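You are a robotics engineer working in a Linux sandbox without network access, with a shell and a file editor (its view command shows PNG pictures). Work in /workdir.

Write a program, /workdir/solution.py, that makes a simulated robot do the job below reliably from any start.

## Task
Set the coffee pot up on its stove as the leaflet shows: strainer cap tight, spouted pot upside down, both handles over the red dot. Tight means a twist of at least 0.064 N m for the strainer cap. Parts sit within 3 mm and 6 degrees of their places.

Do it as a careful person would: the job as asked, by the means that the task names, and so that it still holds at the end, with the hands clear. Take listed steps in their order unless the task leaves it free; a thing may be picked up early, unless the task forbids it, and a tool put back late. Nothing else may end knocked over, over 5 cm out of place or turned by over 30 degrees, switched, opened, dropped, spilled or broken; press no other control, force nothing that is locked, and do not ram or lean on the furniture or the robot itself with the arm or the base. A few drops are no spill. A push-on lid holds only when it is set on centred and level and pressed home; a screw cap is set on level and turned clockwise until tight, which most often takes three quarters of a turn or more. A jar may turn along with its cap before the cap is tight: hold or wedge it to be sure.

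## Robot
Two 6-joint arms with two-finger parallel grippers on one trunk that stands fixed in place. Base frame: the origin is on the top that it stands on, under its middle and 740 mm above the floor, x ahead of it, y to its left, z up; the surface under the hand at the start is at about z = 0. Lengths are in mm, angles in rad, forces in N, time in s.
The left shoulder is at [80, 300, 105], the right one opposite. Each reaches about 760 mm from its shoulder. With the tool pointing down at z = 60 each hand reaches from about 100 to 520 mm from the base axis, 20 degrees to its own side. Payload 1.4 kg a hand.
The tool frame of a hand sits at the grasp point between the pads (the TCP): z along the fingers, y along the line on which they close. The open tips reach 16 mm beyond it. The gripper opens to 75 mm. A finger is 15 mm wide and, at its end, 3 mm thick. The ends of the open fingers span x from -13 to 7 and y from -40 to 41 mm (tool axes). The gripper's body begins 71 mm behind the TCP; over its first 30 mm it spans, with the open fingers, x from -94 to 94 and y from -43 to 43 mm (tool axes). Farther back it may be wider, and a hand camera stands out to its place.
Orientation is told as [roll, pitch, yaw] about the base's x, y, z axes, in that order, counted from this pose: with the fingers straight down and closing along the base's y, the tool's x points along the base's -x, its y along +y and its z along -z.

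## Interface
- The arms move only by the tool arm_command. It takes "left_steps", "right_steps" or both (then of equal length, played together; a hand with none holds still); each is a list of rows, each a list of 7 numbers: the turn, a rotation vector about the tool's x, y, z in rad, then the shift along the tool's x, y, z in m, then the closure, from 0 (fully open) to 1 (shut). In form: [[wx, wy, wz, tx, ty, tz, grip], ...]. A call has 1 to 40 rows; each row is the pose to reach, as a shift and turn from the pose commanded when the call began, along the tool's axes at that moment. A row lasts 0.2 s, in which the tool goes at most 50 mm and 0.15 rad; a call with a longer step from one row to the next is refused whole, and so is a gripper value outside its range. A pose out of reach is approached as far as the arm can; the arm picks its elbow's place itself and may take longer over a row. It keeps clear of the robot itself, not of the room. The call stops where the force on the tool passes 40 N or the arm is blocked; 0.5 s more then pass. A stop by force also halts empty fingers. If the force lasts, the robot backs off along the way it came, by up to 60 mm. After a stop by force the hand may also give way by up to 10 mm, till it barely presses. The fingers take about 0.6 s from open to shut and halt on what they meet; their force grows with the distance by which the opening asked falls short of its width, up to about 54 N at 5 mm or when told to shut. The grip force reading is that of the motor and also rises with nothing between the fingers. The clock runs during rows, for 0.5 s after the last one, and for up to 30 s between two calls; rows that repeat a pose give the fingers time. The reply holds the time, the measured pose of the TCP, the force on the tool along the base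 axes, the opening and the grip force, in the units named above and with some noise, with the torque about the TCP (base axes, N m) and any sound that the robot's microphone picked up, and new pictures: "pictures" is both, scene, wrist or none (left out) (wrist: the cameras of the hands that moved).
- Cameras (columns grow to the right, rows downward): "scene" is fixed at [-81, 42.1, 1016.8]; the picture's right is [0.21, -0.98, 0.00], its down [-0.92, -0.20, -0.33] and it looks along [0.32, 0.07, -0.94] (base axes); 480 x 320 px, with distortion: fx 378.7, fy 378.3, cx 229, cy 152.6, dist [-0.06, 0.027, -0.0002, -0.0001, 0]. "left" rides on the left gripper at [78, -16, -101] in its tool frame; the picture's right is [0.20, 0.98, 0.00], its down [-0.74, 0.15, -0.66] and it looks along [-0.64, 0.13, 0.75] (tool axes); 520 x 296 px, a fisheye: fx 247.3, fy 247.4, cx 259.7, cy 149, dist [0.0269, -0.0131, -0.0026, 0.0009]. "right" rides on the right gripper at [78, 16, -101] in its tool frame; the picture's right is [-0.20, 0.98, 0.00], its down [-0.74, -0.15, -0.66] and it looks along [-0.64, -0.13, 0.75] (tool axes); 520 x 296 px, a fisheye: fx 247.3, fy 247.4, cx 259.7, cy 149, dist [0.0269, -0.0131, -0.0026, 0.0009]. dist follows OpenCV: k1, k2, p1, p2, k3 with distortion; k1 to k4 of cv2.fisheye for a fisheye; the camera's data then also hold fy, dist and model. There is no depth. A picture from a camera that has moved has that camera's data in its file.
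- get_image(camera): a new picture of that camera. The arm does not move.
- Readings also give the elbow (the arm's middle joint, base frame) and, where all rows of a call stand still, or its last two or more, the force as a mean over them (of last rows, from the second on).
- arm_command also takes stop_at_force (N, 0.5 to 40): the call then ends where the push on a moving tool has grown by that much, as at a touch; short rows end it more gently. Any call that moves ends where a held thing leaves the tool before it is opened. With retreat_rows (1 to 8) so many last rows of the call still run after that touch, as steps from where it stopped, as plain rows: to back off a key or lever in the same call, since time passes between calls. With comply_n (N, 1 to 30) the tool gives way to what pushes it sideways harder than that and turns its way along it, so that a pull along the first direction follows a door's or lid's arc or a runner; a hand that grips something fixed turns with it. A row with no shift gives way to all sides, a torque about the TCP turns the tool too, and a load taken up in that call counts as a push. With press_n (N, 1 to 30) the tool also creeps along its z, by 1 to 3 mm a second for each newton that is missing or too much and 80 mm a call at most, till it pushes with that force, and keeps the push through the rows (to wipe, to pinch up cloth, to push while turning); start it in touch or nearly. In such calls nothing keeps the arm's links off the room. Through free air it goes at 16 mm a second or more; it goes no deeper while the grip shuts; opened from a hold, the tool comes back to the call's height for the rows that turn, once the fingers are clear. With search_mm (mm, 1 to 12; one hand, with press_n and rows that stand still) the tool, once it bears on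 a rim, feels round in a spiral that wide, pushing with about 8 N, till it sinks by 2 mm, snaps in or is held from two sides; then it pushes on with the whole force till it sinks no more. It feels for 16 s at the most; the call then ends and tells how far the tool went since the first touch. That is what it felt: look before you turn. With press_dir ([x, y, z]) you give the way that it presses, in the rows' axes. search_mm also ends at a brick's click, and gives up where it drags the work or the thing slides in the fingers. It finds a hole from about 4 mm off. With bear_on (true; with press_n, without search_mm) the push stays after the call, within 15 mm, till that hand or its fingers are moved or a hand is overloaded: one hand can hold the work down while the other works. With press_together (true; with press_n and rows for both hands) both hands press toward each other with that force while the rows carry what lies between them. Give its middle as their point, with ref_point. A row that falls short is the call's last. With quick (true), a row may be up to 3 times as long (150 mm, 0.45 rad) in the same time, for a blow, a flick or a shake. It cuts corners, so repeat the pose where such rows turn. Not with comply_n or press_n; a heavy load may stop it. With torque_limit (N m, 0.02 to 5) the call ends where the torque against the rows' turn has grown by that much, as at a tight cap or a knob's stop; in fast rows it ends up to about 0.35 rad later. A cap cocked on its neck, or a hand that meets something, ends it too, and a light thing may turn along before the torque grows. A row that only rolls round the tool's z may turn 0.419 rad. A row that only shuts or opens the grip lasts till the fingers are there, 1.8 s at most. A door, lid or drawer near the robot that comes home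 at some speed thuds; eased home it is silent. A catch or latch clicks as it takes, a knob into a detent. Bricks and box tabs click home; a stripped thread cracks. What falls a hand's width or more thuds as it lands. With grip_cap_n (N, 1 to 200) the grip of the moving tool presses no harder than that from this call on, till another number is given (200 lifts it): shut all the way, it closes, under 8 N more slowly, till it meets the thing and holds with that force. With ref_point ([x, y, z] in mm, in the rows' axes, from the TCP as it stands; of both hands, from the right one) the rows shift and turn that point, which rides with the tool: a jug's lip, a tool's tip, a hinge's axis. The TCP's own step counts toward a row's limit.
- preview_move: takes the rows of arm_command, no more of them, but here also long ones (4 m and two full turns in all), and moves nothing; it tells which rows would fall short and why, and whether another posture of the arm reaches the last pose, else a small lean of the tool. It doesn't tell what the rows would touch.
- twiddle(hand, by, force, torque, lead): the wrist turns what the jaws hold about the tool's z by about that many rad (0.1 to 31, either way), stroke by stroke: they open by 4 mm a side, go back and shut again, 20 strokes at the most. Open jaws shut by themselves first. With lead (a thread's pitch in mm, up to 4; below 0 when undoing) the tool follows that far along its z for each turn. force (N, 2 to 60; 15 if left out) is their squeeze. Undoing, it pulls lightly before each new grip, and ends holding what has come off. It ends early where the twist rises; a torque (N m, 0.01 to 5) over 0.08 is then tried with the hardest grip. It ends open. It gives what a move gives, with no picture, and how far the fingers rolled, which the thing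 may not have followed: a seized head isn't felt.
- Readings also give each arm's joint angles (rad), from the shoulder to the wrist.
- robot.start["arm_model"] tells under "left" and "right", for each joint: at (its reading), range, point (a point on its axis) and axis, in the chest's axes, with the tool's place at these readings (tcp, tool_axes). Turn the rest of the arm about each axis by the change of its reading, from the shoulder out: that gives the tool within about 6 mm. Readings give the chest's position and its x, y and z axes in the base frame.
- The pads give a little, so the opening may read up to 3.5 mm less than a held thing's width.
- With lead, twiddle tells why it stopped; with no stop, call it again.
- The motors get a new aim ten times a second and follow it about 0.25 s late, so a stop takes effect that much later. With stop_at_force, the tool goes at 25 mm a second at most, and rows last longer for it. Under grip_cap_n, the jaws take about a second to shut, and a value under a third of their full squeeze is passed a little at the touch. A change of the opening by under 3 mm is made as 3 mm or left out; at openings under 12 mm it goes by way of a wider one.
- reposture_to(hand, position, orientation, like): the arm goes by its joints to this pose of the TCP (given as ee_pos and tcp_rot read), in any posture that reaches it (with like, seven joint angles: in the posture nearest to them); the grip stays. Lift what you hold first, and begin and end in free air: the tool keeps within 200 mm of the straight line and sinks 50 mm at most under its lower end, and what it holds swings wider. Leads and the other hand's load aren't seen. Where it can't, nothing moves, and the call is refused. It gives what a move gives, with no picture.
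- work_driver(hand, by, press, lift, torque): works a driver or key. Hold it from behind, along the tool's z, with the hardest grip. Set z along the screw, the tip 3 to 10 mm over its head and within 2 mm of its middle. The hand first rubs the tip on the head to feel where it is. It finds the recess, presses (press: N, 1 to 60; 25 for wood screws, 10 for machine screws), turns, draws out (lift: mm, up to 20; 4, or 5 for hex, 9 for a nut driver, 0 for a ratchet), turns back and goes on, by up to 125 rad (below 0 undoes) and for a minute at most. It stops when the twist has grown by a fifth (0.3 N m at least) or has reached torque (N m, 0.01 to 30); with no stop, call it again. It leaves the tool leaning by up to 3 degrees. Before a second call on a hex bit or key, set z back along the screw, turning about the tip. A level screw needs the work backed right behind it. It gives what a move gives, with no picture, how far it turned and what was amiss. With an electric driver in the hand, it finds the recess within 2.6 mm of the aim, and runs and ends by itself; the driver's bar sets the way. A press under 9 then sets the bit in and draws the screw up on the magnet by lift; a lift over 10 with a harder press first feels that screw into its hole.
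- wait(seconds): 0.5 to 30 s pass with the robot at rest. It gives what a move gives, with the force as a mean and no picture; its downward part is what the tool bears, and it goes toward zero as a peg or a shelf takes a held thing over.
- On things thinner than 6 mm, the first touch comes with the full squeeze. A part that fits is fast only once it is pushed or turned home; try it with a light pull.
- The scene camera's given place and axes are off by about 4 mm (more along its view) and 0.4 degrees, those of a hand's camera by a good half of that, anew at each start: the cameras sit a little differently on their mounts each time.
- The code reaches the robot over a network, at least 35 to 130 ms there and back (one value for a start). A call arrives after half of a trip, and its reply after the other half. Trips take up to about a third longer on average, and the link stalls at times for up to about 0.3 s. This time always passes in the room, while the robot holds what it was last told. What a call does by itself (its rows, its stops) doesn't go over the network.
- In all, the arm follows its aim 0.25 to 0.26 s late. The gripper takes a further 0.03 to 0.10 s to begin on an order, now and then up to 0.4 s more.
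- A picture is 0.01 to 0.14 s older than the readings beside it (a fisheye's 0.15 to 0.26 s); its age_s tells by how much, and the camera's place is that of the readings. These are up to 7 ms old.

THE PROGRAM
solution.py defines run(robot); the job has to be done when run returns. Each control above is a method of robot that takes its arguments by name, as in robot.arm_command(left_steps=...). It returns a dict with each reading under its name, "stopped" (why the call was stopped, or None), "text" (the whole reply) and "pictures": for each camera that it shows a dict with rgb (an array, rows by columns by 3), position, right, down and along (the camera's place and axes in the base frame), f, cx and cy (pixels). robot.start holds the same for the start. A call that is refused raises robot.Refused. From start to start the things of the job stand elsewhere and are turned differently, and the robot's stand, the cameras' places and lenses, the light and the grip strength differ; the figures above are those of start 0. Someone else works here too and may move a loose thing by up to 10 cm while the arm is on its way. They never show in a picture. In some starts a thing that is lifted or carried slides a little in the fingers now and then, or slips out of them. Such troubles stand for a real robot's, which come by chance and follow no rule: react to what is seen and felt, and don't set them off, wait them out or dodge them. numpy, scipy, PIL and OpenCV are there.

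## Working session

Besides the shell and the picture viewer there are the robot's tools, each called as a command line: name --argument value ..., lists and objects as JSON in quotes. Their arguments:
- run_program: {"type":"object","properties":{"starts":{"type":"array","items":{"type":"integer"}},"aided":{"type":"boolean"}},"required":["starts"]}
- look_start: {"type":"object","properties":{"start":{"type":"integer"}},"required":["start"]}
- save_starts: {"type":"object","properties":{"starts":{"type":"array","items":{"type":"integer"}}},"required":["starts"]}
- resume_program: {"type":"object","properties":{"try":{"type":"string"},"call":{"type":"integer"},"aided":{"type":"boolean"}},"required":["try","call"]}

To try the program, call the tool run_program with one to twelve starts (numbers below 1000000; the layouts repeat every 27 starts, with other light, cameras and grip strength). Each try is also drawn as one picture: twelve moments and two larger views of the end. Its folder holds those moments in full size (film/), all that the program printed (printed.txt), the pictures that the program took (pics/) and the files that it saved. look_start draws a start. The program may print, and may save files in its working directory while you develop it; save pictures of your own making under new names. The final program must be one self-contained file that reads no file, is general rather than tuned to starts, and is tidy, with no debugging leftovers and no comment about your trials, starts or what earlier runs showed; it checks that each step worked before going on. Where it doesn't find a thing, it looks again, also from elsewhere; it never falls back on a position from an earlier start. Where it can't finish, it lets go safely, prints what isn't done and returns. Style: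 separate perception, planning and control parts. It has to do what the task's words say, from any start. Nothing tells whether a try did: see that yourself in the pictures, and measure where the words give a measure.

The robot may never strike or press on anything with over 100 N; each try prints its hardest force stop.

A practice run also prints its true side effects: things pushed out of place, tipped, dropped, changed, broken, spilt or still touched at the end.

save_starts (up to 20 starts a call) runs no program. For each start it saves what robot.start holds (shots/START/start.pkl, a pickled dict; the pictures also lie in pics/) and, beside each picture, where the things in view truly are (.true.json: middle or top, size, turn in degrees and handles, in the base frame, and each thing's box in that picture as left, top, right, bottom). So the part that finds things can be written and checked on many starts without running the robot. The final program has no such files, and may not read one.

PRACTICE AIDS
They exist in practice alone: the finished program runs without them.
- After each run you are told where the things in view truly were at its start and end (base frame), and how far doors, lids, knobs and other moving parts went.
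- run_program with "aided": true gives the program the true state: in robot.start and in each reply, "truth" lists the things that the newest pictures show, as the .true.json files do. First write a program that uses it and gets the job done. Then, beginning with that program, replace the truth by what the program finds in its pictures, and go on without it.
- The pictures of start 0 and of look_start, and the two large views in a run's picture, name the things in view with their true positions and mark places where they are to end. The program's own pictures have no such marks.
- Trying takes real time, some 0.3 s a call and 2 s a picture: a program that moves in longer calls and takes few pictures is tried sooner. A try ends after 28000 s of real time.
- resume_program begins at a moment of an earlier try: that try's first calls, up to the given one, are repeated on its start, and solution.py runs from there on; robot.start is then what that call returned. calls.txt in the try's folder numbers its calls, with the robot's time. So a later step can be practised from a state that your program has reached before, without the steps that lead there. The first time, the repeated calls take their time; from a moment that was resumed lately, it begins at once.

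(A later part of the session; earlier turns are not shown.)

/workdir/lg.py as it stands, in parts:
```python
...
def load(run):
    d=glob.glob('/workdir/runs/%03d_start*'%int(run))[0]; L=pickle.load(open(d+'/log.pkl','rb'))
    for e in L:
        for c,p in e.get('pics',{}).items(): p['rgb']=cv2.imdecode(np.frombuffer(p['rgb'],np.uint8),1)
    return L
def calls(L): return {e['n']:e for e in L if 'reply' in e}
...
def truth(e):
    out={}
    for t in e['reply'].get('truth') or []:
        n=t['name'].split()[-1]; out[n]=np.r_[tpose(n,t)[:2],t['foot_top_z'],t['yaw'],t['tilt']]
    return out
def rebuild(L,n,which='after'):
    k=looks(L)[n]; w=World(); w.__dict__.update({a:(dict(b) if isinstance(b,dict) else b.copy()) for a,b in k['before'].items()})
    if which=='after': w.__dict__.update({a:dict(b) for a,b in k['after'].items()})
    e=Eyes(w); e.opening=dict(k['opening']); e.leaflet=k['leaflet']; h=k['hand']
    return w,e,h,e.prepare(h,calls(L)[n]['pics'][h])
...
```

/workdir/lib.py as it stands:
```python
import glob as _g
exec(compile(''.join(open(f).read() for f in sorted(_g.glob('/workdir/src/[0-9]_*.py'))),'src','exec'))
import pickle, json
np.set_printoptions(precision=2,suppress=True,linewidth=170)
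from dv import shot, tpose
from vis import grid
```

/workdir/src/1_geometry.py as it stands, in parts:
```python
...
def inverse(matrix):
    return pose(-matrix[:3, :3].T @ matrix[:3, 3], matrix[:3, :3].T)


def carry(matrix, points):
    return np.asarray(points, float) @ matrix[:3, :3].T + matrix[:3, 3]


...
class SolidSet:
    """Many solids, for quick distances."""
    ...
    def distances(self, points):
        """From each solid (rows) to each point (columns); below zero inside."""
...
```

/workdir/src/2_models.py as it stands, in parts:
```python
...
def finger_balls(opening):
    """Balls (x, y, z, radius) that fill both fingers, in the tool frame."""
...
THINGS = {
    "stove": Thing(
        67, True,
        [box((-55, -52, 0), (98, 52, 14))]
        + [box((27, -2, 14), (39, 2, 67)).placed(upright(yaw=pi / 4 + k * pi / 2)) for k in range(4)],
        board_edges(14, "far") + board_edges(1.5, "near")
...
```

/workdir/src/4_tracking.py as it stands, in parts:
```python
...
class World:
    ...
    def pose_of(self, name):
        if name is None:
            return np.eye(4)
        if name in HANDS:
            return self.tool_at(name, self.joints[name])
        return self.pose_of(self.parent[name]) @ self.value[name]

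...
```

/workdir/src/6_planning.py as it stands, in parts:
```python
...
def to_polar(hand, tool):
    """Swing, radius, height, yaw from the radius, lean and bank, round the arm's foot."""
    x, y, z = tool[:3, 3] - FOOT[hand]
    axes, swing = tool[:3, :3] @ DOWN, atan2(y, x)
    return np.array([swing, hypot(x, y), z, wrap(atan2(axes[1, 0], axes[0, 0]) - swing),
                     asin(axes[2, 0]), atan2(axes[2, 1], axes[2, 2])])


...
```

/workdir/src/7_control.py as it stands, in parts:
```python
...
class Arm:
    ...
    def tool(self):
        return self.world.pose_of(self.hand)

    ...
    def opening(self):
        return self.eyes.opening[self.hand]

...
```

```bash
cd /workdir && cut -c1-200 runs/018*/printed.txt | head -260
```

```text
#0 checkpoint the burner in its ring
#6 confirm l stove | sto 0.90/112/2  
#7 calibrate l stove | sto 0.88/112/1  
#8 calibrate l stove | sto 0.96/136/2  
#9 calibrate l stove | sto 0.89/135/0  
#10 confirm l boiler | boi 0.98/64/2 sto 0.78/18/1  
#11 confirm l basket | bas 0.91/86/0 sto 0.96/100/4 boi 1.00/16/2  
#12 confirm l cap | cap 0.97/64/2  
#14 calibrate r stove | sto 0.92/134/6 boi 0.95/76/2 bas 0.83/47/3  
#16 calibrate r stove | sto 0.97/121/1 boi 0.95/88/1 bas 0.90/49/4  
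#17 calibrate r stove | sto 0.98/122/3 boi 1.00/16/0 bas 0.90/93/1  
#18 confirm r burner | bur 1.00/32/1 sto 0.38/13/5 boi 0.92/85/2  
#19 confirm r pot | pot 0.95/76/3 sto 0.95/58/2 bur 1.00/32/0 boi 0.93/73/1  
#21 check l burner | bur 1.00/32/2 pot 0.76/29/1  
#22 check l burner | bur 1.00/32/0 pot 0.50/12/1  
#23 check l burner | bur 0.97/32/1  
#24 home_in l burner | bur 1.00/32/6  
#25 home_in l burner | bur 1.00/32/0  
#26 home_in l burner | bur 0.94/32/12  
#28 grip l burner | bur 1.00/32/3  
#29 lift l burner | bur 1.00/32/0  
#29 checkpoint burner held left lean 0.38 merit 33
#30 look_at_work l burner,stove | bur 1.00/32/0 sto 0.85/74/1 boi 0.99/76/1 pot 0.89/54/0   MISS [-1.5  0.4 68.7] y-0.0 t1.2 true [ 0.4  0.9 70. ] y-0 t0
#31 look_at_work l burner,stove | bur 1.00/32/0 sto 0.81/67/11 boi 0.87/76/6 pot 0.86/66/1   MISS [-0.5  0.3 59.7] y-0.0 t0.4 true [ 0.4  0.9 60. ] y-0 t1
#32 look_at_work l burner,stove | bur 1.00/32/0 sto 0.85/67/3 boi 0.97/88/1 pot 0.79/66/1   MISS [ 0.  -0.5 55.4] y-0.0 t0.4 true [ 1.3 -0.2 56. ] y-0 t1
#33 look_at_work l burner,stove | bur 1.00/32/0 sto 0.85/66/3 boi 0.97/88/2 pot 0.85/66/1   MISS [-0.4 -0.4 54. ] y-0.0 t0.1 true [ 1.4  0.8 54. ] y-0 t1
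#34 look_at_work l burner,stove | bur 1.00/32/0 sto 0.87/60/0 boi 0.99/88/0 pot 0.78/59/0   MISS [-0.2  0.8 45.8] y-0.0 t0.1 true [ 1.6  1.8 46. ] y-0 t1
#35 look_at_work l burner,stove | bur 1.00/32/0 sto 0.71/55/4 boi 0.98/88/2 pot 0.76/62/1   MISS [ 0.2 -0.2 34.7] y-0.0 t0.0 true [ 1.4  0.8 35. ] y-0 t1
#36 look_at_work l burner,stove | bur 0.97/32/0 sto 0.84/50/2 boi 0.95/88/2 pot 0.64/53/2   MISS [-0.3  1.5 22.3] y-0.0 t0.2 true [ 1.6  1.8 23. ] y-0 t1
#37 look_at_work l burner,stove | bur 0.97/32/1 sto 0.86/50/0 boi 0.88/73/0 pot 0.62/52/2   MISS [ 0.2  0.7 10.6] y-0.0 t0.2 true [ 1.6  1.8 11. ] y-0 t1
#38 look_at_work l burner,stove | bur 1.00/32/0 sto 0.83/48/1 boi 0.81/68/1 pot 0.69/52/1   MISS [-0.1  0.2  2.1] y-0.0 t0.2 true [1.4 0.8 3. ] y-0 t1
#39 look_at_work l burner,stove | bur 1.00/32/0 sto 0.85/61/4 boi 1.00/88/1 pot 0.79/63/1   MISS [ 3.3  0.5 50.9] y-0.0 t0.5 true [ 4.5  1.4 51. ] y-0 t1
#40 look_at_work l burner,stove | bur 1.00/32/0 sto 0.84/64/1 boi 0.98/88/2 pot 0.87/60/0   MISS [ 1.1  0.6 53.5] y-0.0 t0.4 true [ 1.6  1.8 54. ] y-0 t1
#41 look_at_work l burner,stove | bur 1.00/32/0 sto 0.87/68/1 boi 0.93/88/1 pot 0.90/61/0   MISS [-1.3  0.1 54.1] y-0.0 t0.2 true [ 0.4  0.9 55. ] y-0 t1
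#42 look_at_work l burner,stove | bur 0.97/32/0 sto 0.90/70/1 boi 0.97/88/1 pot 0.87/61/0   MISS [-0.2  0.6 53.6] y-0.0 t0.1 true [ 0.4  0.9 54. ] y-0 t1
#43 look_at_work l burner,stove | bur 1.00/32/0 sto 0.83/63/0 boi 1.00/88/0 pot 0.90/59/0   MISS [-0.3  0.3 47.2] y-0.0 t0.2 true [ 0.4  0.9 47. ] y-0 t1
#44 look_at_work l burner,stove | bur 1.00/32/0 sto 0.78/55/1 boi 0.99/88/1 pot 0.76/54/1   MISS [-1.5  0.9 36.5] y-0.0 t0.3 true [-0.4  2.1 37. ] y-0 t1
#45 look_at_work l burner,stove | bur 1.00/32/0 sto 0.80/50/3 boi 0.99/88/0 pot 0.76/54/1   MISS [-0.6  0.8 22. ] y-0.0 t0.1 true [ 0.4  0.9 22. ] y-0 t1
#46 look_at_work l burner,stove | bur 1.00/32/0 sto 0.80/51/1 boi 0.99/75/0 pot 0.73/52/1   MISS [ 0.1  1.2 12.6] y-0.0 t0.3 true [ 1.6  1.8 13. ] y-0 t1
#47 look_at_work l burner,stove | bur 0.94/32/0 sto 0.75/48/1 boi 0.78/69/0 pot 0.73/52/1   MISS [0.5 1.2 3.3] y-0.0 t0.3 true [1.6 1.8 4. ] y-0 t1
#48 look_at_work l burner,stove | bur 1.00/32/0 sto 0.85/65/2 boi 1.00/88/1 pot 0.92/65/0   MISS [-0.1 -0.5 53.1] y-0.0 t0.4 true [ 0.3 -0.  53. ] y-0 t1
#49 look_at_work l burner,stove | bur 1.00/32/0 sto 0.86/66/0 boi 1.00/88/0 pot 0.94/66/1   MISS [-1.1 -1.5 53.8] y-0.0 t0.1 true [ 0.1 -1.  54. ] y-0 t1
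#50 look_at_work l burner,stove | bur 1.00/32/0 sto 0.85/67/1 boi 0.97/88/0 pot 0.88/66/0   MISS [-1.2 -0.8 55.4] y-0.0 t0.5 true [ 0.3 -0.  56. ] y-0 t0
#51 look_at_work l burner,stove | bur 1.00/32/0 sto 0.88/65/0 boi 0.97/88/0 pot 0.92/66/0   MISS [ 0.9 -1.4 53.8] y-0.0 t0.3 true [ 2.3 -0.3 54. ] y-0 t1
#52 look_at_work l burner,stove | bur 1.00/32/0 sto 0.85/66/1 boi 0.93/88/0 pot 0.80/66/1   MISS [-0.1 -1.3 54.2] y-0.0 t0.1 true [ 1.3 -0.2 54. ] y-0 t1
#53 look_at_work l burner,stove | bur 1.00/32/0 sto 0.81/59/0 boi 0.99/88/0 pot 0.90/62/0   MISS [ 0.2 -0.4 46.2] y-0.0 t0.0 true [ 1.3 -0.2 47. ] y-0 t1
#54 look_at_work l burner,stove | bur 1.00/32/0 sto 0.78/54/0 boi 0.98/88/0 pot 0.85/55/1   MISS [-0.1  0.  35.8] y-0.0 t0.2 true [ 1.4  0.8 36. ] y-0 t1
#55 look_at_work l burner,stove | bur 1.00/32/0 sto 0.84/49/0 boi 1.00/87/1 pot 0.73/56/0   MISS [ 0.3 -0.7 23.7] y-0.0 t0.1 true [ 1.3 -0.2 24. ] y-0 t1
#56 look_at_work l burner,stove | bur 0.97/32/0 sto 0.84/50/1 boi 0.95/75/0 pot 0.65/52/2   MISS [ 0.1 -0.2 11.4] y-0.0 t0.4 true [ 1.4  0.8 12. ] y-0 t1
#57 look_at_work l burner,stove | bur 1.00/32/0 sto 0.82/49/1 boi 0.80/69/1 pot 0.69/54/2   MISS [-0.1 -0.5  2.1] y-0.0 t0.5 true [ 1.3 -0.2  3. ] y-0 t1
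#58 look_at_work l burner,stove | bur 1.00/32/0 sto 0.88/64/2 boi 0.95/88/2 pot 0.94/54/1   MISS [ 1.7  2.7 53.8] y-0.0 t0.2 true [ 2.7  2.6 54. ] y-0 t1
#59 look_at_work l burner,stove | bur 1.00/32/0 sto 0.91/67/1 boi 0.97/88/1 pot 0.89/57/0   MISS [-0.8  1.8 55.2] y-0.0 t0.2 true [ 0.6  1.9 56. ] y-0 t1
#60 look_at_work l burner,stove | bur 1.00/32/0 sto 0.87/67/3 boi 0.95/88/1 pot 0.86/57/0   MISS [-0.9  1.4 54.2] y-0.0 t0.3 true [-0.4  2.1 54. ] y-0 t1
#61 look_at_work l burner,stove | bur 1.00/32/0 sto 0.87/67/3 boi 0.98/88/1 pot 0.86/56/0   MISS [ 0.2  2.1 53.9] y-0.0 t0.0 true [ 1.6  1.8 54. ] y-0 t1
#62 look_at_work l burner,stove | bur 1.00/32/0 sto 0.85/68/0 boi 0.91/88/2 pot 0.91/56/0   MISS [ 0.2  1.7 54.2] y-0.0 t0.1 true [ 0.6  1.9 54. ] y-0 t1
#63 look_at_work l burner,stove | bur 1.00/32/0 sto 0.85/60/1 boi 1.00/88/0 pot 0.93/56/0   MISS [ 0.7  1.3 47. ] y-0.0 t0.2 true [ 1.4  0.8 47. ] y-0 t1
#64 look_at_work l burner,stove | bur 1.00/32/0 sto 0.83/52/1 boi 0.97/88/0 pot 0.80/54/0   MISS [ 0.7  1.  34.9] y-0.0 t0.3 true [ 1.4  0.8 35. ] y-0 t1
#65 look_at_work l burner,stove | bur 0.94/32/0 sto 0.88/50/1 boi 0.97/88/1 pot 0.79/52/1   MISS [ 0.   1.4 23.8] y-0.0 t0.2 true [ 1.4  0.8 25. ] y-0 t1
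#66 look_at_work l burner,stove | bur 1.00/32/0 sto 0.82/50/2 boi 0.91/75/2 pot 0.72/50/1   MISS [ 0.6  2.4 11.7] y-0.0 t0.2 true [ 1.6  1.8 12. ] y-0 t1
#67 look_at_work l burner,stove | bur 0.94/32/0 sto 0.79/48/3 boi 0.83/69/2 pot 0.73/51/0   MISS [0.1 0.4 2.3] y-0.0 t0.4 true [ 0.3 -0.   3. ] y-0 t1
#68 look_at_work l burner,stove | bur 0.97/32/0 sto 0.85/62/3 boi 0.99/88/1 pot 0.83/60/0   MISS [ 2.1  0.3 53. ] y-0.0 t0.3 true [ 2.4  0.7 53. ] y-0 t1
#69 look_at_work l burner,stove | bur 1.00/32/0 sto 0.85/67/1 boi 0.97/88/1 pot 0.89/61/0   MISS [ 0.2 -0.4 55.7] y-0.0 t0.3 true [ 0.3 -0.  56. ] y-0 t1
#70 look_at_work l burner,stove | bur 0.97/32/0 sto 0.88/66/2 boi 0.97/88/1 pot 0.79/62/0   MISS [ 1.3  0.6 54.1] y-0.0 t0.3 true [ 1.4  0.8 54. ] y-0 t1
#71 look_at_work l burner,stove | bur 1.00/32/0 sto 0.84/61/1 boi 0.95/88/1 pot 0.91/58/0   MISS [ 0.5  0.7 48.1] y-0.0 t0.2 true [ 0.4  0.9 49. ] y-0 t1
#72 look_at_work l burner,stove | bur 0.97/32/0 sto 0.83/52/0 boi 0.98/88/1 pot 0.88/57/0   MISS [ 0.9  0.6 35.9] y-0.0 t0.4 true [ 1.4  0.8 37. ] y-0 t0
#73 look_at_work l burner,stove | bur 1.00/32/0 sto 0.84/50/0 boi 0.98/88/0 pot 0.80/54/0   MISS [ 1.2  0.5 24.9] y-0.0 t0.3 true [ 1.4  0.8 25. ] y-0 t1
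#74 look_at_work l burner,stove | bur 1.00/32/0 sto 0.88/50/0 boi 0.99/74/0 pot 0.75/52/1   MISS [ 1.9  0.7 11.6] y-0.0 t0.2 true [ 2.4  0.7 12. ] y-0 t1
#75 look_at_work l burner,stove | bur 0.94/32/0 sto 0.88/49/1 boi 0.86/69/1 pot 0.67/52/1   MISS [-0.   0.1  2. ] y-0.0 t0.6 true [ 0.3 -0.   3. ] y-0 t0
#78 leave_on_stove l burner | bur 1.00/32/1 sto 0.87/61/3 boi 0.97/80/0 pot 0.93/74/1   MISS [ 1.  -0.   1.1] y-0.0 t0.6 true [-0.7  0.1  0. ] y-0 t0
#78 checkpoint the boiler on the posts
#79 check l boiler | boi 0.99/73/2 sto 0.82/33/2 pot 0.92/49/2  
#80 check l boiler | boi 1.00/76/1 sto 0.79/38/1 bur 0.80/15/1 pot 0.90/40/0  
#81 check l boiler | boi 0.97/71/2 sto 0.81/32/0 pot 0.77/30/0  
#82 home_in l boiler | boi 0.84/69/17 sto 0.82/34/0 pot 0.69/29/0  
#84 grip l boiler | boi 1.00/45/2 sto 0.79/34/1 pot 0.64/45/0  
#85 lift l boiler | boi 0.98/47/0 sto 0.83/35/1 bur 0.85/13/0 pot 0.79/48/0  
#85 checkpoint boiler held left lean 0.12 merit 33
#86 STOP/SOUND stopped in row 6 (left hand): the held thing left the tool; the commanded pose is now the measured one [] put_on<bring<place
#86 TROUBLE ('the left arm was stopped: stopped in row 6 (left hand): the held thing left the tool; the commanded pose is now the measured one',) play<follow<_follow<travel<put_on<bring
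Setback: the left arm was stopped: stopped in row 6 (left hand): the held thing left the tool; the commanded pose is now the measured one
#92 confirm l boiler | boi 0.95/76/5 sto 0.81/42/1 bas 0.90/20/1 cap 1.00/43/2 pot 1.00/51/3  
#93 check l boiler | boi 1.00/74/1 sto 0.83/41/0 bur 1.00/14/1 pot 0.89/38/0  
#94 check l boiler | boi 0.97/76/0 sto 0.84/43/2 bur 0.71/24/1 pot 0.89/27/0  
#95 check l boiler | boi 0.94/72/1 sto 0.81/36/2 pot 1.00/12/0  
#96 home_in l boiler | boi 0.93/67/3 sto 0.81/37/1 pot 1.00/12/0  
#97 home_in l boiler | boi 0.96/67/4 sto 0.82/38/1 bur 1.00/12/0 pot 1.00/12/0  
#98 home_in l boiler | boi 0.98/66/1 sto 0.81/37/0 pot 1.00/12/0  
#100 grip l boiler | boi 1.00/47/0 sto 0.81/37/0 pot 0.70/33/0  
#101 lift l boiler | boi 1.00/47/0 sto 0.82/39/2 bur 0.88/17/0 pot 0.70/40/0  
#101 checkpoint boiler held left lean 0.12 merit 33
#102 look_at_work l boiler,stove | boi 0.91/47/0 sto 0.97/37/0 bas 0.95/60/1   MISS [-2.2  1.4 27.2] y-0.4 t0.7 true [-3.3  1.8 26. ] y-1 t1
#103 look_at_work l boiler,stove | boi 0.94/47/0 sto 0.94/35/0 bas 0.98/64/1   MISS [ 1.   0.7 18. ] y0.1 t0.5 true [-0.3  1.4 17. ] y-1 t1
#104 look_at_work l boiler,stove | boi 0.94/47/0 sto 0.94/35/1 bas 0.95/59/0 cap 0.98/47/1 pot 0.82/11/1   MISS [-0.2  0.8 14.8] y0.1 t0.3 true [-1.3  1.5 15. ] y-1 t0
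#105 look_at_work l boiler,stove | boi 1.00/47/0 sto 0.97/32/1 bas 0.96/57/1 cap 1.00/45/0 pot 0.85/13/0   MISS [ 0.2  0.  13.9] y-0.3 t0.1 true [-0.4  0.4 14. ] y-1 t0
#106 look_at_work l boiler,stove | boi 1.00/47/0 sto 0.94/33/0 bas 0.94/53/0 cap 1.00/41/1 pot 1.00/27/2   MISS [-0.5 -0.9  6.5] y-0.1 t0.1 true [-1.6 -0.5  7. ] y-1 t0
#107 look_at_work l boiler,stove | boi 0.98/47/0 sto 0.88/33/0 bas 0.94/50/0 cap 0.95/38/0 pot 0.96/26/0   MISS [ 0.5 -0.7 -0.1] y-0.1 t0.3 true [ 0.4 -0.7  0. ] y-1 t0
#110 leave_on_stove l boiler | boi 0.95/75/1 sto 0.92/25/0 bas 0.95/83/0 pot 0.87/30/1   MISS [ 0.1 -0.4 -0.7] y-0.4 t0.7 true [ 0.4 -0.7  0. ] y-1 t0
#110 checkpoint the basket in the boiler
#112 check l basket | bas 0.99/88/1 cap 0.91/64/1  
#113 check l basket | bas 0.92/87/0 cap 0.81/64/0  
#114 check l basket | bas 0.91/87/1 cap 0.80/64/2  
#115 home_in l basket | bas 0.91/86/3 cap 0.86/64/0  
#116 home_in l basket | bas 0.88/86/1 cap 0.84/64/0  
#118 grip l basket | bas 0.92/79/1 cap 0.85/46/0  
#119 lift l basket | bas 0.92/79/0 cap 1.00/20/0  
#119 checkpoint basket held left lean 0.38 merit 30
#120 look_at_work l basket,boiler | bas 0.86/79/0 boi 1.00/34/0 pot 0.81/21/0   MISS [-0.6 -0.4 64. ] y-0.0 t0.3 true [-1.1  0.8 63. ] y-0 t1
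#121 look_at_work l basket,boiler | bas 0.85/79/0 boi 0.91/34/2 pot 0.84/19/0   MISS [ 0.1  0.7 57.5] y-0.0 t0.3 true [ 0.   1.7 57. ] y-0 t1
#122 look_at_work l basket,boiler | bas 0.89/79/0 boi 0.85/34/0 pot 0.94/17/1   MISS [-0.2  0.4 52.3] y-0.0 t0.0 true [-1.   1.8 52. ] y-0 t0
#123 look_at_work l basket,boiler | bas 0.90/79/0 boi 0.88/34/1 sto 0.83/12/0 pot 0.94/17/0   MISS [-0.9 -0.1 45.1] y-0.0 t0.5 true [-0.1  0.7 45. ] y-0 t0
#124 look_at_work l basket,boiler | bas 0.90/79/0 boi 0.88/34/1 sto 0.77/13/1 pot 1.00/27/0   MISS [-0.5 -0.2 34.2] y-0.0 t0.4 true [-0.1  0.7 35. ] y-0 t0
#125 look_at_work l basket,boiler | bas 0.91/79/0 boi 0.81/37/2 pot 1.00/22/0   MISS [-0.5 -0.5 22.6] y-0.0 t0.5 true [-0.1  0.7 24. ] y-0 t0
#126 look_at_work l basket,boiler | bas 0.89/79/0 boi 0.83/36/1 sto 1.00/14/0 pot 1.00/12/0   MISS [-0.4 -0.3 10.1] y-0.0 t0.2 true [-0.1  0.7 10. ] y-0 t0
#127 look_at_work l basket,boiler | bas 0.89/79/0 sto 1.00/20/0 pot 1.00/16/0 NOT SEEN {'boiler'}  MISS [-0.6 -0.4 -0. ] y-0.0 t0.5 true [-0.3 -0.8  0. ] y-0 t0
#130 leave_on_stove l basket | bas 0.88/86/1 pot 0.98/56/0   MISS [-0.6 -0.5  0.4] y-0.0 t1.0 true [-0.3 -0.8  0. ] y-0 t0
#130 checkpoint the cap tight
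#131 check l cap | cap 0.92/64/2  
#132 check l cap | cap 0.98/64/1  
#133 check l cap | cap 0.91/64/24  
#134 home_in l cap | cap 0.94/64/10  
#135 home_in l cap | cap 0.94/64/1  
#136 home_in l cap | cap 0.92/64/11  
#138 grip l cap | cap 1.00/41/0  
#139 lift l cap | cap 0.44/41/0 cap 0.44/41/0 NOT SEEN {'cap'} 
#139 checkpoint cap held left lean 0.38 merit 29
#140 look_at_work l cap,basket | cap 0.72/40/1 bas 0.84/62/2 sto 0.76/17/1 pot 1.00/18/1   MISS [-0.5 -1.2 18.9] y0.0 t1.1 true [-0.1 -1.  18.8] y0 t1
#141 look_at_work l cap,basket | cap 0.75/40/0 bas 0.67/46/0 sto 0.81/21/1 pot 0.94/18/0   MISS [ 1.4  0.5 10.4] y0.0 t0.3 true [2.3 1.7 9.8] y0 t1
#142 look_at_work l cap,basket | cap 0.72/40/1 bas 0.71/52/1 sto 0.89/19/0 pot 1.00/18/0   MISS [-1.1 -0.3 10.3] y0.0 t0.3 true [0.  0.  9.8] y0 t1
#143 look_at_work l cap,basket | cap 0.75/40/0 bas 0.85/39/0 sto 0.95/20/0 pot 0.88/17/0   MISS [-0.6 -0.6  7.2] y0.0 t0.2 true [0.  0.  6.8] y0 t1
#144 look_at_work l cap,basket | cap 0.78/40/0 bas 0.82/39/0 sto 0.90/21/0 pot 0.86/14/0   MISS [2.3 0.1 6.3] y0.0 t0.7 true [3.1 0.6 5.8] y0 t2
#145 look_at_work l cap,basket | cap 0.80/40/0 bas 0.64/39/7 sto 0.81/21/1 pot 1.00/17/0   MISS [1.1 0.4 6.4] y0.0 t0.4 true [2.1 0.7 5.8] y0 t1
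#146 look_at_work l cap,basket | cap 0.75/40/0 bas 0.87/39/2 sto 0.95/20/0 pot 0.82/17/0   MISS [-0.4 -0.2  7.7] y0.0 t0.3 true [0.  0.  7.8] y0 t1
#147 look_at_work l cap,basket | cap 0.82/40/0 bas 0.82/39/1 sto 1.00/21/0 pot 0.92/13/0   MISS [-0.2 -0.3 -0.4] y0.0 t0.3 true [ 0.   0.  -0.2] y0 t1
#150 leave_on_stove l cap | cap 0.77/64/1 sto 0.94/18/0 bas 0.78/36/1 pot 0.97/39/0   MISS [-0.7 -0.1 -0.5] y0.0 t1.2 true [ 0.   0.  -0.2] y0 t0
#151 tighten l cap | cap 1.00/64/3 sto 0.95/58/1 boi 1.00/12/1 bas 0.97/36/0 pot 0.96/70/0   MISS [-0.1 -0.3  0. ] y0.0 t0.8 true [ 0.   0.  -0.2] y0 t0
#152 grip l cap | cap 0.97/64/2 sto 0.96/69/1 bas 0.94/36/0 pot 1.00/73/1   MISS [-0.1 -0.3  0.1] y0.0 t0.8 true [ 0.   0.  -0.2] y0 t0
#153 home_in l cap | cap 0.92/64/3 sto 0.90/69/1 bas 0.78/37/0 pot 0.97/72/1   MISS [-0.  -0.3  0.1] y0.0 t0.8 true [ 0.   0.  -0.2] y0 t0
#154 home_in l cap | cap 0.97/64/3 sto 0.99/69/0 bas 0.89/37/0 pot 0.96/73/1   MISS [-0.  -0.3  0.1] y0.0 t0.8 true [ 0.   0.  -0.2] y0 t0
#155 home_in l cap | cap 0.98/64/3 sto 0.93/70/0 bas 0.95/37/0 pot 0.93/73/0   MISS [ 0.  -0.4  0.1] y0.0 t0.8 true [ 0.   0.  -0.2] y0 t0
#158   press twist 0.05 lag-twist 0.18 F [-0.6, -0.8, 22.5] err [-0.   1.5 -5.6]
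#159   press twist 0.04 lag-twist 0.12 F [-2.2, 0.3, 22.2] err [ 0.1  1.2 -5.1]
#160   press twist 0.00 lag-twist 0.11 F [-0.1, -1.4, 24.6] err [-0.2  1.9 -5.7]
#161   press twist 0.03 lag-twist 0.10 F [-2.8, 0.3, 20.8] err [ 0.3  1.  -4.1]
#162   press twist 0.02 lag-twist 0.13 F [-0.6, 0.6, 22.3] err [-0.6  1.  -4.1]
#163   press twist 0.01 lag-twist 0.23 F [-2.0, 2.0, 21.1] err [-0.6  1.2 -4.2]
#164   press twist -0.02 lag-twist 0.14 F [-1.0, 2.6, 20.1] err [-1.2  0.8 -4.2]
#167 grip l cap | cap 0.94/64/1 sto 0.94/71/1 bas 0.94/35/0 pot 0.96/73/1   MISS [ 0.  -0.4 -0.9] y0.0 t0.9 true [ 0.   0.  -1.2] y0 t0
#168 home_in l cap | cap 0.97/64/1 sto 0.97/71/0 bas 0.76/34/0 pot 0.95/73/0   MISS [ 0.  -0.4 -0.9] y0.0 t0.9 true [ 0.   0.  -1.2] y0 t0
#169 home_in l cap | cap 0.81/64/32 cap 0.98/64/0 sto 0.73/70/12 bas 0.56/34/1 pot 0.85/71/8   MISS [ 0.2 -0.8 -1.7] y0.0 t1.1 true [ 0.   0.  -1.2] y0 t0
#170 home_in l cap | cap 0.98/64/13 sto 0.96/71/2 bas 0.74/35/0 pot 0.97/73/1   MISS [ 0.2 -0.6 -1.3] y0.0 t0.9 true [ 0.   0.  -1.2] y0 t0
#173   press twist 0.07 lag-twist 0.07 F [-1.6, -2.0, 23.8] err [-0.1  1.2 -4.8]
#174   press twist 0.06 lag-twist 0.14 F [-1.0, -1.5, 23.8] err [-0.4  1.4 -4.7]
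#175   press twist 0.03 lag-twist 0.14 F [0.7, -1.2, 23.4] err [-0.9  1.6 -5.2]
#176   press twist 0.02 lag-twist 0.13 F [-1.4, 0.7, 22.6] err [-0.7  1.  -4.6]
#177   press twist 0.05 lag-twist 0.17 F [-1.9, 2.0, 21.8] err [-0.8  1.1 -4.5]
#178   press twist 0.03 lag-twist 0.17 F [-2.2, 1.6, 19.3] err [-1.2  1.3 -4.5]
#179   press twist 0.01 lag-twist 0.28 F [-1.4, 1.0, 21.5] err [-1.1  1.7 -4.3]
#182 grip l cap | cap 0.95/64/2 sto 0.96/71/0 bas 0.70/33/0 pot 0.97/72/1   MISS [ 0.2 -0.6 -2.1] y0.0 t0.9 true [ 0.   0.  -2.2] y-0 t0
#183 home_in l cap | cap 0.98/64/0 sto 0.91/69/0 bas 0.79/33/0 pot 0.94/72/0   MISS [ 0.2 -0.5 -2. ] y0.0 t0.8 true [ 0.   0.  -2.2] y-0 t0
#186   press twist 0.06 lag-twist 0.17 F [-0.7, -0.8, 22.2] err [ 0.3  1.1 -4.2]
#187   press twist 0.06 lag-twist 0.12 F [-0.4, -0.8, 22.8] err [-0.3  1.1 -4.4]
#188   press twist 0.07 lag-twist 0.11 F [-0.7, -0.7, 22.2] err [-0.2  0.9 -4.4]
#189   press twist 0.05 lag-twist 0.12 F [-1.5, 1.7, 19.7] err [-0.8 -0.4 -4.1]
#190   press twist 0.04 lag-twist 0.18 F [-1.3, 2.0, 21.6] err [-0.9 -0.2 -4.2]
#191   press twist 0.02 lag-twist 0.26 F [-0.4, 2.6, 21.0] err [-1.8 -0.5 -4.3]
#192   press twist 0.00 lag-twist 0.21 F [-1.5, 2.0, 20.6] err [-1.4 -0.3 -4.2]
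#195 grip l cap | cap 0.95/64/1 sto 0.97/74/1 bas 0.68/31/0 pot 0.97/73/1   MISS [ 0.2 -0.5 -3. ] y0.0 t0.9 true [ 0.   0.  -3.2] y0 t0
#196 home_in l cap | cap 1.00/64/14 sto 0.91/70/0 bas 0.69/29/0 pot 0.93/72/1   MISS [ 0.1 -0.5 -3.1] y0.0 t0.9 true [ 0.   0.  -3.2] y0 t0
#197 home_in l cap | cap 0.94/64/8 sto 0.94/70/0 bas 0.62/29/0 pot 0.94/72/1   MISS [ 0.1 -0.5 -3. ] y0.0 t0.9 true [ 0.   0.  -3.2] y0 t0
#198 home_in l cap | cap 0.98/64/1 sto 0.94/72/0 bas 0.77/30/0 pot 1.00/72/0   MISS [ 0.1 -0.5 -3. ] y0.0 t0.9 true [ 0.   0.  -3.2] y0 t0
#201   press twist 0.06 lag-twist 0.18 F [0.3, 0.0, 22.9] err [ 0.7  1.8 -5.3]
#202   press twist 0.05 lag-twist 0.16 F [-1.0, -0.7, 21.3] err [ 1.5  1.1 -4.7]
#203   press twist 0.03 lag-twist 0.11 F [-1.4, -0.8, 23.2] err [ 1.5  1.4 -5.3]
#204   press twist 0.06 lag-twist 0.13 F [-2.0, 2.3, 21.1] err [ 1.9 -0.2 -4.2]
#205   press twist 0.02 lag-twist 0.16 F [-0.5, 0.0, 21.6] err [ 1.5 -0.5 -4.4]
#206   press twist 0.03 lag-twist 0.22 F [-2.2, 1.1, 20.8] err [ 1.2 -1.2 -4.1]
#207   press twist 0.01 lag-twist 0.18 F [-2.1, 1.1, 20.9] err [ 0.7 -1.5 -4.1]
#210 grip l cap | cap 0.98/64/0 sto 0.95/73/1 bas 1.00/18/1 pot 0.99/72/1   MISS [ 0.1 -0.4 -4.2] y0.0 t0.9 true [ 0.   0.  -4.2] y0 t0
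#213   press twist 0.01 lag-twist 0.16 F [0.2, -1.5, 23.4] err [ 0.9  1.9 -5.1]
#214   press twist 0.08 lag-twist 0.19 F [0.3, -0.1, 21.8] err [ 0.7  1.1 -4.8]
#215   press twist 0.05 lag-twist 0.14 F [-0.5, -0.9, 22.1] err [ 0.5  1.2 -4.6]
#216   press twist 0.08 lag-twist 0.19 F [-1.5, 0.3, 21.7] err [ 0.5  0.1 -4.2]
#217   press twist 0.07 lag-twist 0.15 F [-0.4, 0.0, 21.3] err [-0.2 -0.3 -3.9]
#218   press twist 0.01 lag-twist 0.21 F [-0.5, 1.9, 20.5] err [-0.7 -0.6 -3.9]
#219   press twist 0.04 lag-twist 0.18 F [-2.0, 1.6, 21.3] err [-0.9 -0.7 -4. ]
#222 grip l cap | cap 0.95/64/1 sto 0.90/80/1 bas 0.89/18/0 pot 0.99/73/1   MISS [ 0.1 -0.4 -5.4] y0.0 t1.0 true [ 0.   0.  -5.2] y-0 t0
#223 home_in l cap | cap 0.94/64/5 sto 0.96/79/1 bas 0.89/18/0 pot 0.94/72/1   MISS [ 0.1 -0.4 -5.4] y0.0 t1.0 true [ 0.   0.  -5.2] y-0 t0
#224 home_in l cap | cap 0.94/64/0 sto 0.90/79/0 bas 0.89/18/0 pot 0.97/72/1   MISS [ 0.1 -0.4 -5.4] y0.0 t1.0 true [ 0.   0.  -5.2] y-0 t0
#225 home_in l cap | cap 0.97/64/7 sto 0.90/79/1 bas 0.83/18/0 pot 0.97/72/1   MISS [ 0.1 -0.4 -5.4] y0.0 t1.0 true [ 0.   0.  -5.2] y-0 t0
#228   press twist 0.10 lag-twist 0.14 F [-0.1, -1.0, 23.6] err [ 0.5  1.9 -5. ]
#229   press twist 0.07 lag-twist 0.16 F [-1.5, -1.6, 22.9] err [ 0.5  1.6 -4.8]
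#230   press twist 0.06 lag-twist 0.09 F [-2.1, -0.4, 22.7] err [ 0.4  1.4 -4.8]
#231   press twist 0.02 lag-twist 0.13 F [-1.6, 0.8, 21.8] err [ 0.2  0.7 -4.3]
#232   press twist 0.06 lag-twist 0.11 F [-2.3, 1.6, 20.4] err [-0.2  0.5 -4.1]
#233   press twist 0.07 lag-twist 0.19 F [-3.0, 1.0, 21.3] err [-0.4  0.5 -4.2]
#234   press twist 0.11 lag-twist 0.27 F [-2.6, 1.7, 21.0] err [-0.8  0.2 -4.2]
#237 grip l cap | cap 0.95/64/1 sto 0.91/80/0 bas 0.89/18/1 pot 0.97/73/0   MISS [ 0.1 -0.4 -6.3] y0.0 t0.9 true [ 0.   0.  -6.2] y0 t0
#238 home_in l cap | cap 0.91/64/0 sto 0.90/79/1 bas 0.89/18/0 pot 0.99/72/0   MISS [ 0.1 -0.4 -6.4] y0.0 t0.9 true [ 0.   0.  -6.2] y0 t0
#239 home_in l cap | cap 0.92/64/3 sto 0.94/79/0 bas 0.83/18/0 pot 1.00/72/0   MISS [ 0.1 -0.3 -6.4] y0.0 t0.9 true [ 0.   0.  -6.2] y0 t0
#242   press twist 0.20 lag-twist 0.28 F [-1.1, -0.7, 23.0] err [-0.3  2.7 -5.1]
#243   press twist 0.22 lag-twist 0.33 F [0.1, -0.5, 22.9] err [-0.4  2.2 -4.5]
#246 tighten l cap | cap 0.86/64/3 sto 0.97/31/1 boi 1.00/12/1 bas 0.79/19/0 pot 0.98/56/1   MISS [ 0.  -0.3 -6.2] y0.0 t0.9 true [ 0.   0.  -6.2] y0 t0
#246 checkpoint the boiler's handle over the dot
#247 straighten l boiler | boi 1.00/12/0 sto 0.92/96/1 bas 0.76/21/1 cap 0.94/64/1 pot 0.93/58/0   MISS [ 0.4 -1.9  0.1] y-5.0 t0.2 true [ 0.2 -1.1  0. ] y-6 t0
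#248 straighten l boiler | boi 0.83/24/0 sto 0.81/48/1 bas 0.76/21/2 cap 0.75/64/1 pot 1.00/21/0   MISS [ 0.4 -1.7  0.1] y-5.1 t0.2 true [ 0.2 -1.1  0. ] y-6 t0
#249 check l boiler | sto 0.87/39/0 bas 0.79/19/0 cap 0.64/64/0 pot 0.96/56/0 NOT SEEN {'boiler'}  MISS [ 0.4 -1.7  0.1] y-5.1 t0.2 true [ 0.2 -1.1  0. ] y-6 t0
#249 TROUBLE ('the boiler is not where it was',) __init__<check<reach_for<bring<place<straighten
Setback: the boiler is not where it was
#252 confirm l boiler | boi 0.79/24/0 sto 0.91/47/0 bas 0.67/21/2 cap 0.69/64/0 pot 0.95/22/0   MISS [ 0.4 -1.6  0.1] y-5.2 t0.2 true [ 0.2 -1.1  0. ] y-6 t0
#253 straighten l boiler | boi 1.00/12/0 sto 0.95/100/1 bas 0.71/21/1 cap 0.94/64/1 pot 0.84/55/1   MISS [ 0.5 -1.6  0.1] y-5.2 t0.2 true [ 0.2 -1.1  0. ] y-6 t0
#254 straighten l boiler | boi 0.92/24/0 sto 0.83/48/0 bas 0.81/21/2 cap 0.67/64/1 pot 1.00/23/0   MISS [ 0.5 -1.6  0.1] y-5.3 t0.3 true [ 0.2 -1.1  0. ] y-6 t0
#255 check l boiler | sto 0.85/41/1 bas 0.75/20/0 cap 0.62/64/0 pot 1.00/55/0 NOT SEEN {'boiler'}  MISS [ 0.5 -1.6  0.1] y-5.3 t0.3 true [ 0.2 -1.1  0. ] y-6 t0
#255 TROUBLE ('the boiler is not where it was',) __init__<check<reach_for<bring<place<straighten
Setback: the boiler is not where it was
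#258 confirm l boiler | boi 0.88/24/0 sto 0.89/46/0 bas 0.81/21/1 cap 0.70/64/1 pot 0.96/23/1   MISS [ 0.5 -1.6  0.1] y-5.3 t0.3 true [ 0.2 -1.1  0. ] y-6 t0
#259 straighten l boiler | boi 1.00/12/0 sto 0.97/98/1 bas 0.71/21/0 cap 0.89/64/1 pot 1.00/55/0   MISS [ 0.5 -1.6  0.1] y-5.3 t0.3 true [ 0.2 -1.1  0. ] y-6 t0
#260 straighten l boiler | boi 0.83/24/1 sto 0.89/46/1 bas 0.76/21/1 cap 0.73/64/1 pot 1.00/21/0   MISS [ 0.5 -1.6  0.1] y-5.3 t0.3 true [ 0.2 -1.1  0. ] y-6 t0
#261 check l boiler | sto 0.92/39/0 bas 0.80/20/0 cap 0.67/64/1 pot 0.98/56/0 NOT SEEN {'boiler'}  MISS [ 0.5 -1.6  0.1] y-5.3 t0.3 true [ 0.2 -1.1  0. ] y-6 t0
#261 TROUBLE ('the boiler is not where it was',) __init__<check<reach_for<bring<place<straighten
Setback: the boiler is not where it was
#264 confirm l boiler | boi 0.88/24/0 sto 0.79/47/0 bas 0.76/21/1 cap 0.73/64/0 pot 0.90/21/0   MISS [ 0.5 -1.5  0.1] y-5.3 t0.3 true [ 0.2 -1.1  0. ] y-6 t0
#265 straighten l boiler | boi 1.00/12/0 sto 0.96/97/1 bas 0.86/21/0 cap 0.94/64/1 pot 0.95/57/1   MISS [ 0.5 -1.5  0.2] y-5.3 t0.3 true [ 0.2 -1.1  0. ] y-6 t0
#266 straighten l boiler | boi 0.88/24/1 sto 0.81/47/1 bas 0.86/21/1 cap 0.67/64/0 pot 1.00/23/0   MISS [ 0.5 -1.5  0.1] y-5.4 t0.3 true [ 0.2 -1.1  0. ] y-6 t0
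#267 check l boiler | sto 0.97/38/1 bas 0.74/19/0 cap 0.70/64/1 pot 0.96/57/0 NOT SEEN {'boiler'}  MISS [ 0.5 -1.5  0.1] y-5.4 t0.3 true [ 0.2 -1.1  0. ] y-6 t0
#267 TROUBLE ('the boiler is not where it was',) __init__<check<reach_for<bring<place<straighten
Setback: the boiler is not where it was
#270 confirm l boiler | boi 0.88/24/0 sto 0.84/45/0 bas 0.81/21/1 cap 0.66/64/1 pot 1.00/22/0   MISS [ 0.5 -1.5  0.1] y-5.4 t0.3 true [ 0.2 -1.1  0. ] y-6 t0
#271 straighten l boiler | boi 1.00/12/0 sto 0.95/98/0 bas 0.71/21/0 cap 0.98/64/1 pot 0.86/57/0   MISS [ 0.5 -1.5  0.1] y-5.4 t0.3 true [ 0.2 -1.1  0. ] y-6 t0
#272 straighten l boiler | boi 0.83/24/0 sto 0.89/45/0 bas 0.86/21/0 cap 0.70/64/0 pot 1.00/23/0   MISS [ 0.5 -1.5  0.1] y-5.4 t0.3 true [ 0.2 -1.1  0. ] y-6 t0
#273 check l boiler | sto 0.95/39/0 bas 0.79/19/0 cap 0.62/64/1 pot 0.95/55/0 NOT SEEN {'boiler'}  MISS [ 0.5 -1.5  0.1] y-5.4 t0.3 true [ 0.2 -1.1  0. ] y-6 t0
#273 TROUBLE ('the boiler is not where it was',) __init__<check<reach_for<bring<place<straighten
Setback: the boiler is not where it was
#276 confirm l boiler | boi 0.79/24/1 sto 0.82/44/0 bas 0.81/21/1 cap 0.69/64/0 pot 1.00/24/0   MISS [ 0.5 -1.5  0.1] y-5.4 t0.3 true [ 0.2 -1.1  0. ] y-6 t0
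#277 straighten l boiler | boi 1.00/12/0 sto 0.97/100/0 bas 0.90/21/0 cap 0.92/64/1 pot 0.98/55/0   MISS [ 0.5 -1.4  0.2] y-5.4 t0.3 true [ 0.2 -1.1  0. ] y-6 t0
#278 straighten l boiler | boi 0.88/24/0 sto 0.87/46/0 bas 0.71/21/0 cap 0.72/64/1 pot 0.96/23/0   MISS [ 0.5 -1.4  0.2] y-5.4 t0.3 true [ 0.2 -1.1  0. ] y-6 t0
#279 check l boiler | sto 0.90/39/0 bas 0.79/19/0 cap 0.64/64/0 pot 0.91/58/0 NOT SEEN {'boiler'}  MISS [ 0.5 -1.4  0.1] y-5.4 t0.3 true [ 0.2 -1.1  0. ] y-6 t0
#279 TROUBLE ('the boiler is not where it was',) __init__<check<reach_for<bring<place<straighten
Setback: the boiler is not where it was
#282 confirm l boiler | boi 0.92/24/0 sto 0.91/46/0 bas 0.76/21/1 cap 0.81/64/0 pot 1.00/21/0   MISS [ 0.5 -1.4  0.1] y-5.4 t0.3 true [ 0.2 -1.1  0. ] y-6 t0
#283 straighten l boiler | boi 1.00/12/0 sto 0.94/98/0 bas 0.81/21/0 cap 0.98/64/1 pot 1.00/57/0   MISS [ 0.6 -1.4  0.2] y-5.4 t0.3 true [ 0.2 -1.1  0. ] y-6 t0
#284 straighten l boiler | boi 0.83/24/0 sto 0.84/45/0 bas 0.86/21/0 cap 0.73/64/0 pot 0.91/23/0   MISS [ 0.6 -1.4  0.2] y-5.4 t0.3 true [ 0.2 -1.1  0. ] y-6 t0
#285 check l boiler | sto 0.95/40/0 bas 0.84/19/0 cap 0.67/64/1 pot 0.95/56/0 NOT SEEN {'boiler'}  MISS [ 0.6 -1.4  0.2] y-5.4 t0.3 true [ 0.2 -1.1  0. ] y-6 t0
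#285 TROUBLE ('the boiler is not where it was',) __init__<check<reach_for<bring<place<straighten
Setback: the boiler is not where it was
Not done: the boiler's handle over the dot; the pot on top; the pot's handle over the dot
END
```

View /workdir/runs/018_start1/film.png

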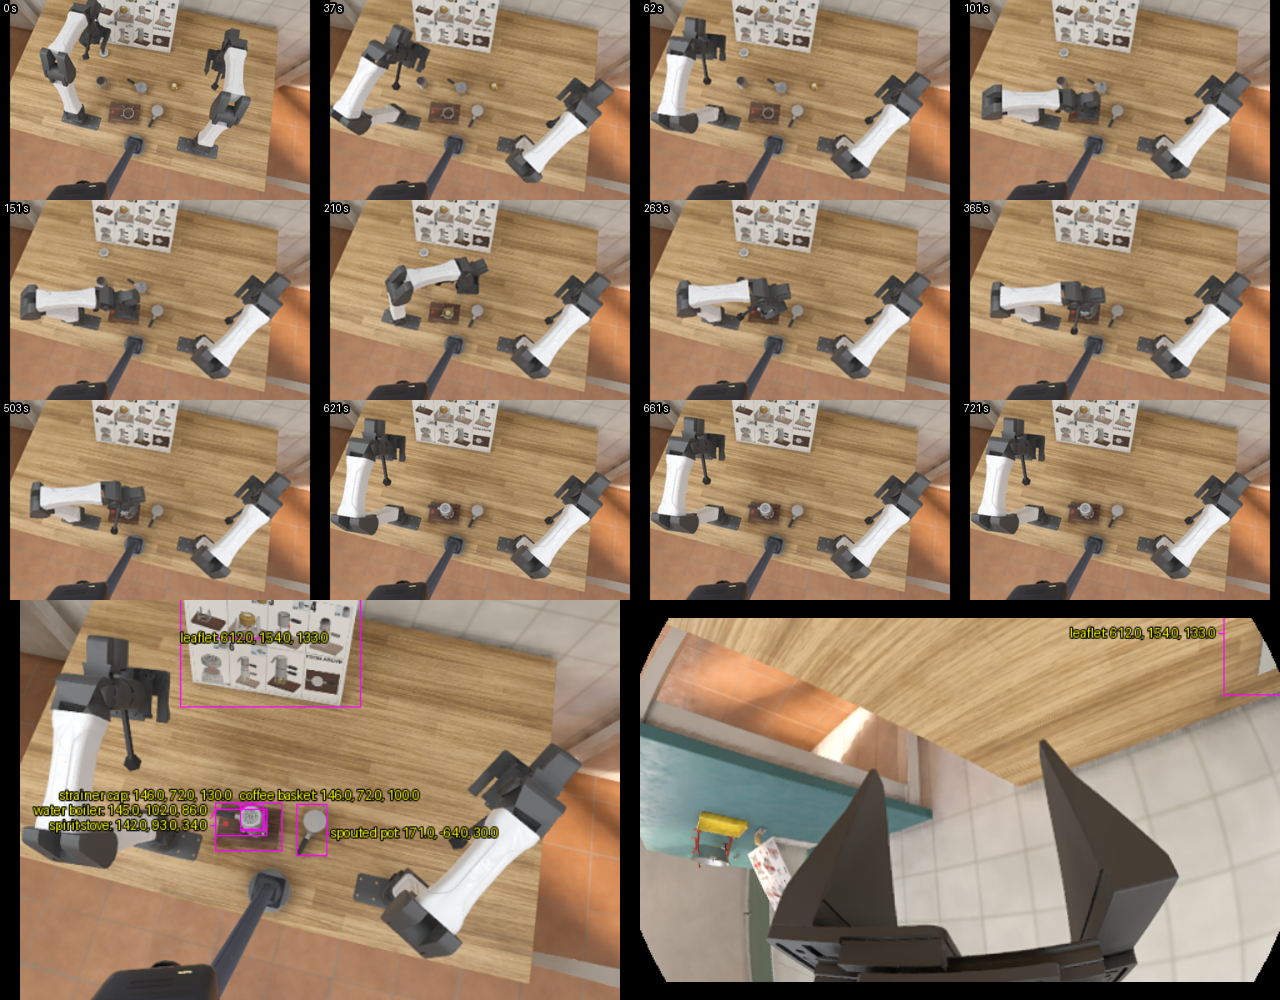

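```bash
cd /workdir && cat > t_a.py <<'E'
from lg import *
L=load(18); C=calls(L)
for n in (26,28,29,37,38,47,57,67,75):
    w,e,h,p=rebuild(L,n)
    st=w.pose_of('stove'); tool=inverse(st)@w.pose_of(h)
    fb=finger_balls(e.opening[h]); P=carry(tool,fb[:,:3])
    d=SolidSet(THINGS['stove'].solids[1:]).distances(P)-fb[:,3]
    k=np.unravel_index(d.argmin(),d.shape)
    print(n,'tool in stove',tool[:3,3],'tip z',(P[:,2]-fb[:,3]).min().round(1),'in burner',(inverse(w.pose_of('burner'))@w.pose_of(h))[:3,3],'post gap',d.min(1),P[k[1]],'F',C[n]['reply'][h+'_wrist_force'], 'yaw',np.degrees(to_polar(h,tool)[[0,3]].sum()).round(0))
for n in (84,85,86,92): print(n,truth(C[n]).get('boiler'),C[n]['reply']['left_ee_pos'],C[n]['reply']['time_s'],C[n]['reply']['left_gripper_width'], C[n]['reply']['left_gripper_force'])
print(C[86]['reply']['text'])
E
python3 t_a.py; python3 lg.py 18 38,75,249,247 1.2
```

```text
26 tool in stove [-212.469 -164.754   23.958] tip z 7.1 in burner [-2.455  5.032 23.954] post gap [232.009 199.227 167.934 211.46 ] [-183.71  -117.863   90.908] F [0.9, -3.1, 0.9] yaw -188.0
28 tool in stove [-213.381 -165.687   24.516] tip z 7.9 in burner [-0.728  5.263 24.403] post gap [244.165 212.962 179.364 221.755] [-186.6   -134.671   91.128] F [-1.5, 2.5, 0.0] yaw -188.0
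29 tool in stove [-212.135 -164.804   47.518] tip z 30.8 in burner [-0.714  5.101 24.392] post gap [246.321 215.561 182.594 224.233] [-185.779 -133.982  114.389] F [-1.6, 2.2, -2.2] yaw -188.0
37 tool in stove [ 5.071  1.368 51.126] tip z 34.3 in burner [-0.713  4.759 24.541] post gap [ 1.262  3.69   2.022 -0.403] [ 15.905 -25.062  68.052] F [-0.6, 0.5, -0.2] yaw -180.0
38 tool in stove [ 4.711  0.901 42.606] tip z 25.8 in burner [-0.642  4.709 24.546] post gap [-0.503  1.289  0.274 -1.468] [ 17.245 -27.621  68.546] F [0.0, -0.1, 4.8] yaw -180.0
47 tool in stove [ 4.979  1.653 43.851] tip z 26.9 in burner [-0.61   4.53  24.572] post gap [ 0.351  1.879 -0.029 -1.544] [ 17.423 -27.042  69.643] F [-0.3, 0.6, 1.5] yaw -180.0
57 tool in stove [ 4.696  0.096 42.7  ] tip z 25.9 in burner [-0.628  4.603 24.675] post gap [-1.175  0.84   0.863 -0.934] [17.483 27.968 69.217] F [0.1, 0.7, -0.7] yaw -180.0
67 tool in stove [ 4.889  1.233 43.121] tip z 26.5 in burner [-0.691  4.628 24.831] post gap [-0.365  1.89   0.019 -1.625] [ 17.391 -27.229  69.143] F [1.0, 0.9, 3.9] yaw -180.0
75 tool in stove [ 4.981  0.825 42.95 ] tip z 26.3 in burner [-0.686  4.756 25.035] post gap [-0.8    1.627  0.569 -1.674] [ 17.711 -27.629  68.87 ] F [-0.8, 0.6, 0.2] yaw -180.0
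84 [281.739  36.809   0.     60.     70.      0.   ] [282.8, 43.5, 47.3] 207.2 54.6 57.0
85 [280.739  37.809  18.     79.     70.      1.   ] [282.4, 45.0, 65.6] 210.1 54.6 57.0
86 [275.849  31.036   0.     60.     64.      0.   ] [257.1, 46.3, 133.6] 212.3 45.5 0.1
92 [275.849  31.036   0.     60.     64.      0.   ] [238.7, 70.6, 136.8] 224.4 74.6 0.0
time_s: 212.3
left_ee_pos: [257.1, 46.3, 133.6]
left_tcp_rot: [-0.045, -0.077, -1.277]
left_wrist_force: [-0.3, 0.2, 0.1]
left_wrist_torque: [0.04, -0.02, 0.01]
left_gripper_width: 45.5
left_gripper_force: 0.1
left_joint angles: [0.922, 0.298, 0.0, 1.438, 1.351, 1.501, -0.356]
left_elbow: [119.2, 222.0, 357.0]
right_ee_pos: [269.3, -406.0, 224.4]
right_tcp_rot: [-0.028, -0.394, -0.511]
right_wrist_force: [0.1, -0.4, -0.5]
right_wrist_torque: [-0.01, 0.04, -0.02]
right_gripper_width: 74.9
right_gripper_force: 0.0
right_joint angles: [-0.442, -0.257, 0.0, 1.648, 1.358, 1.627, 0.065]
right_elbow: [17.8, -279.9, 360.2]
left joints allow a turn about the tool's z of: [1.745, -2.443]
chest position: [0.0, 0.2, 105.0]
chest axes: [[1.0, 0.0, 0.0], [0.0, 1.0, 0.0], [0.0, 0.0, 1.0]]
stopped in row 6 (left hand): the held thing left the tool; the commanded pose is now the measured one
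38 
75 
249 
247 
```

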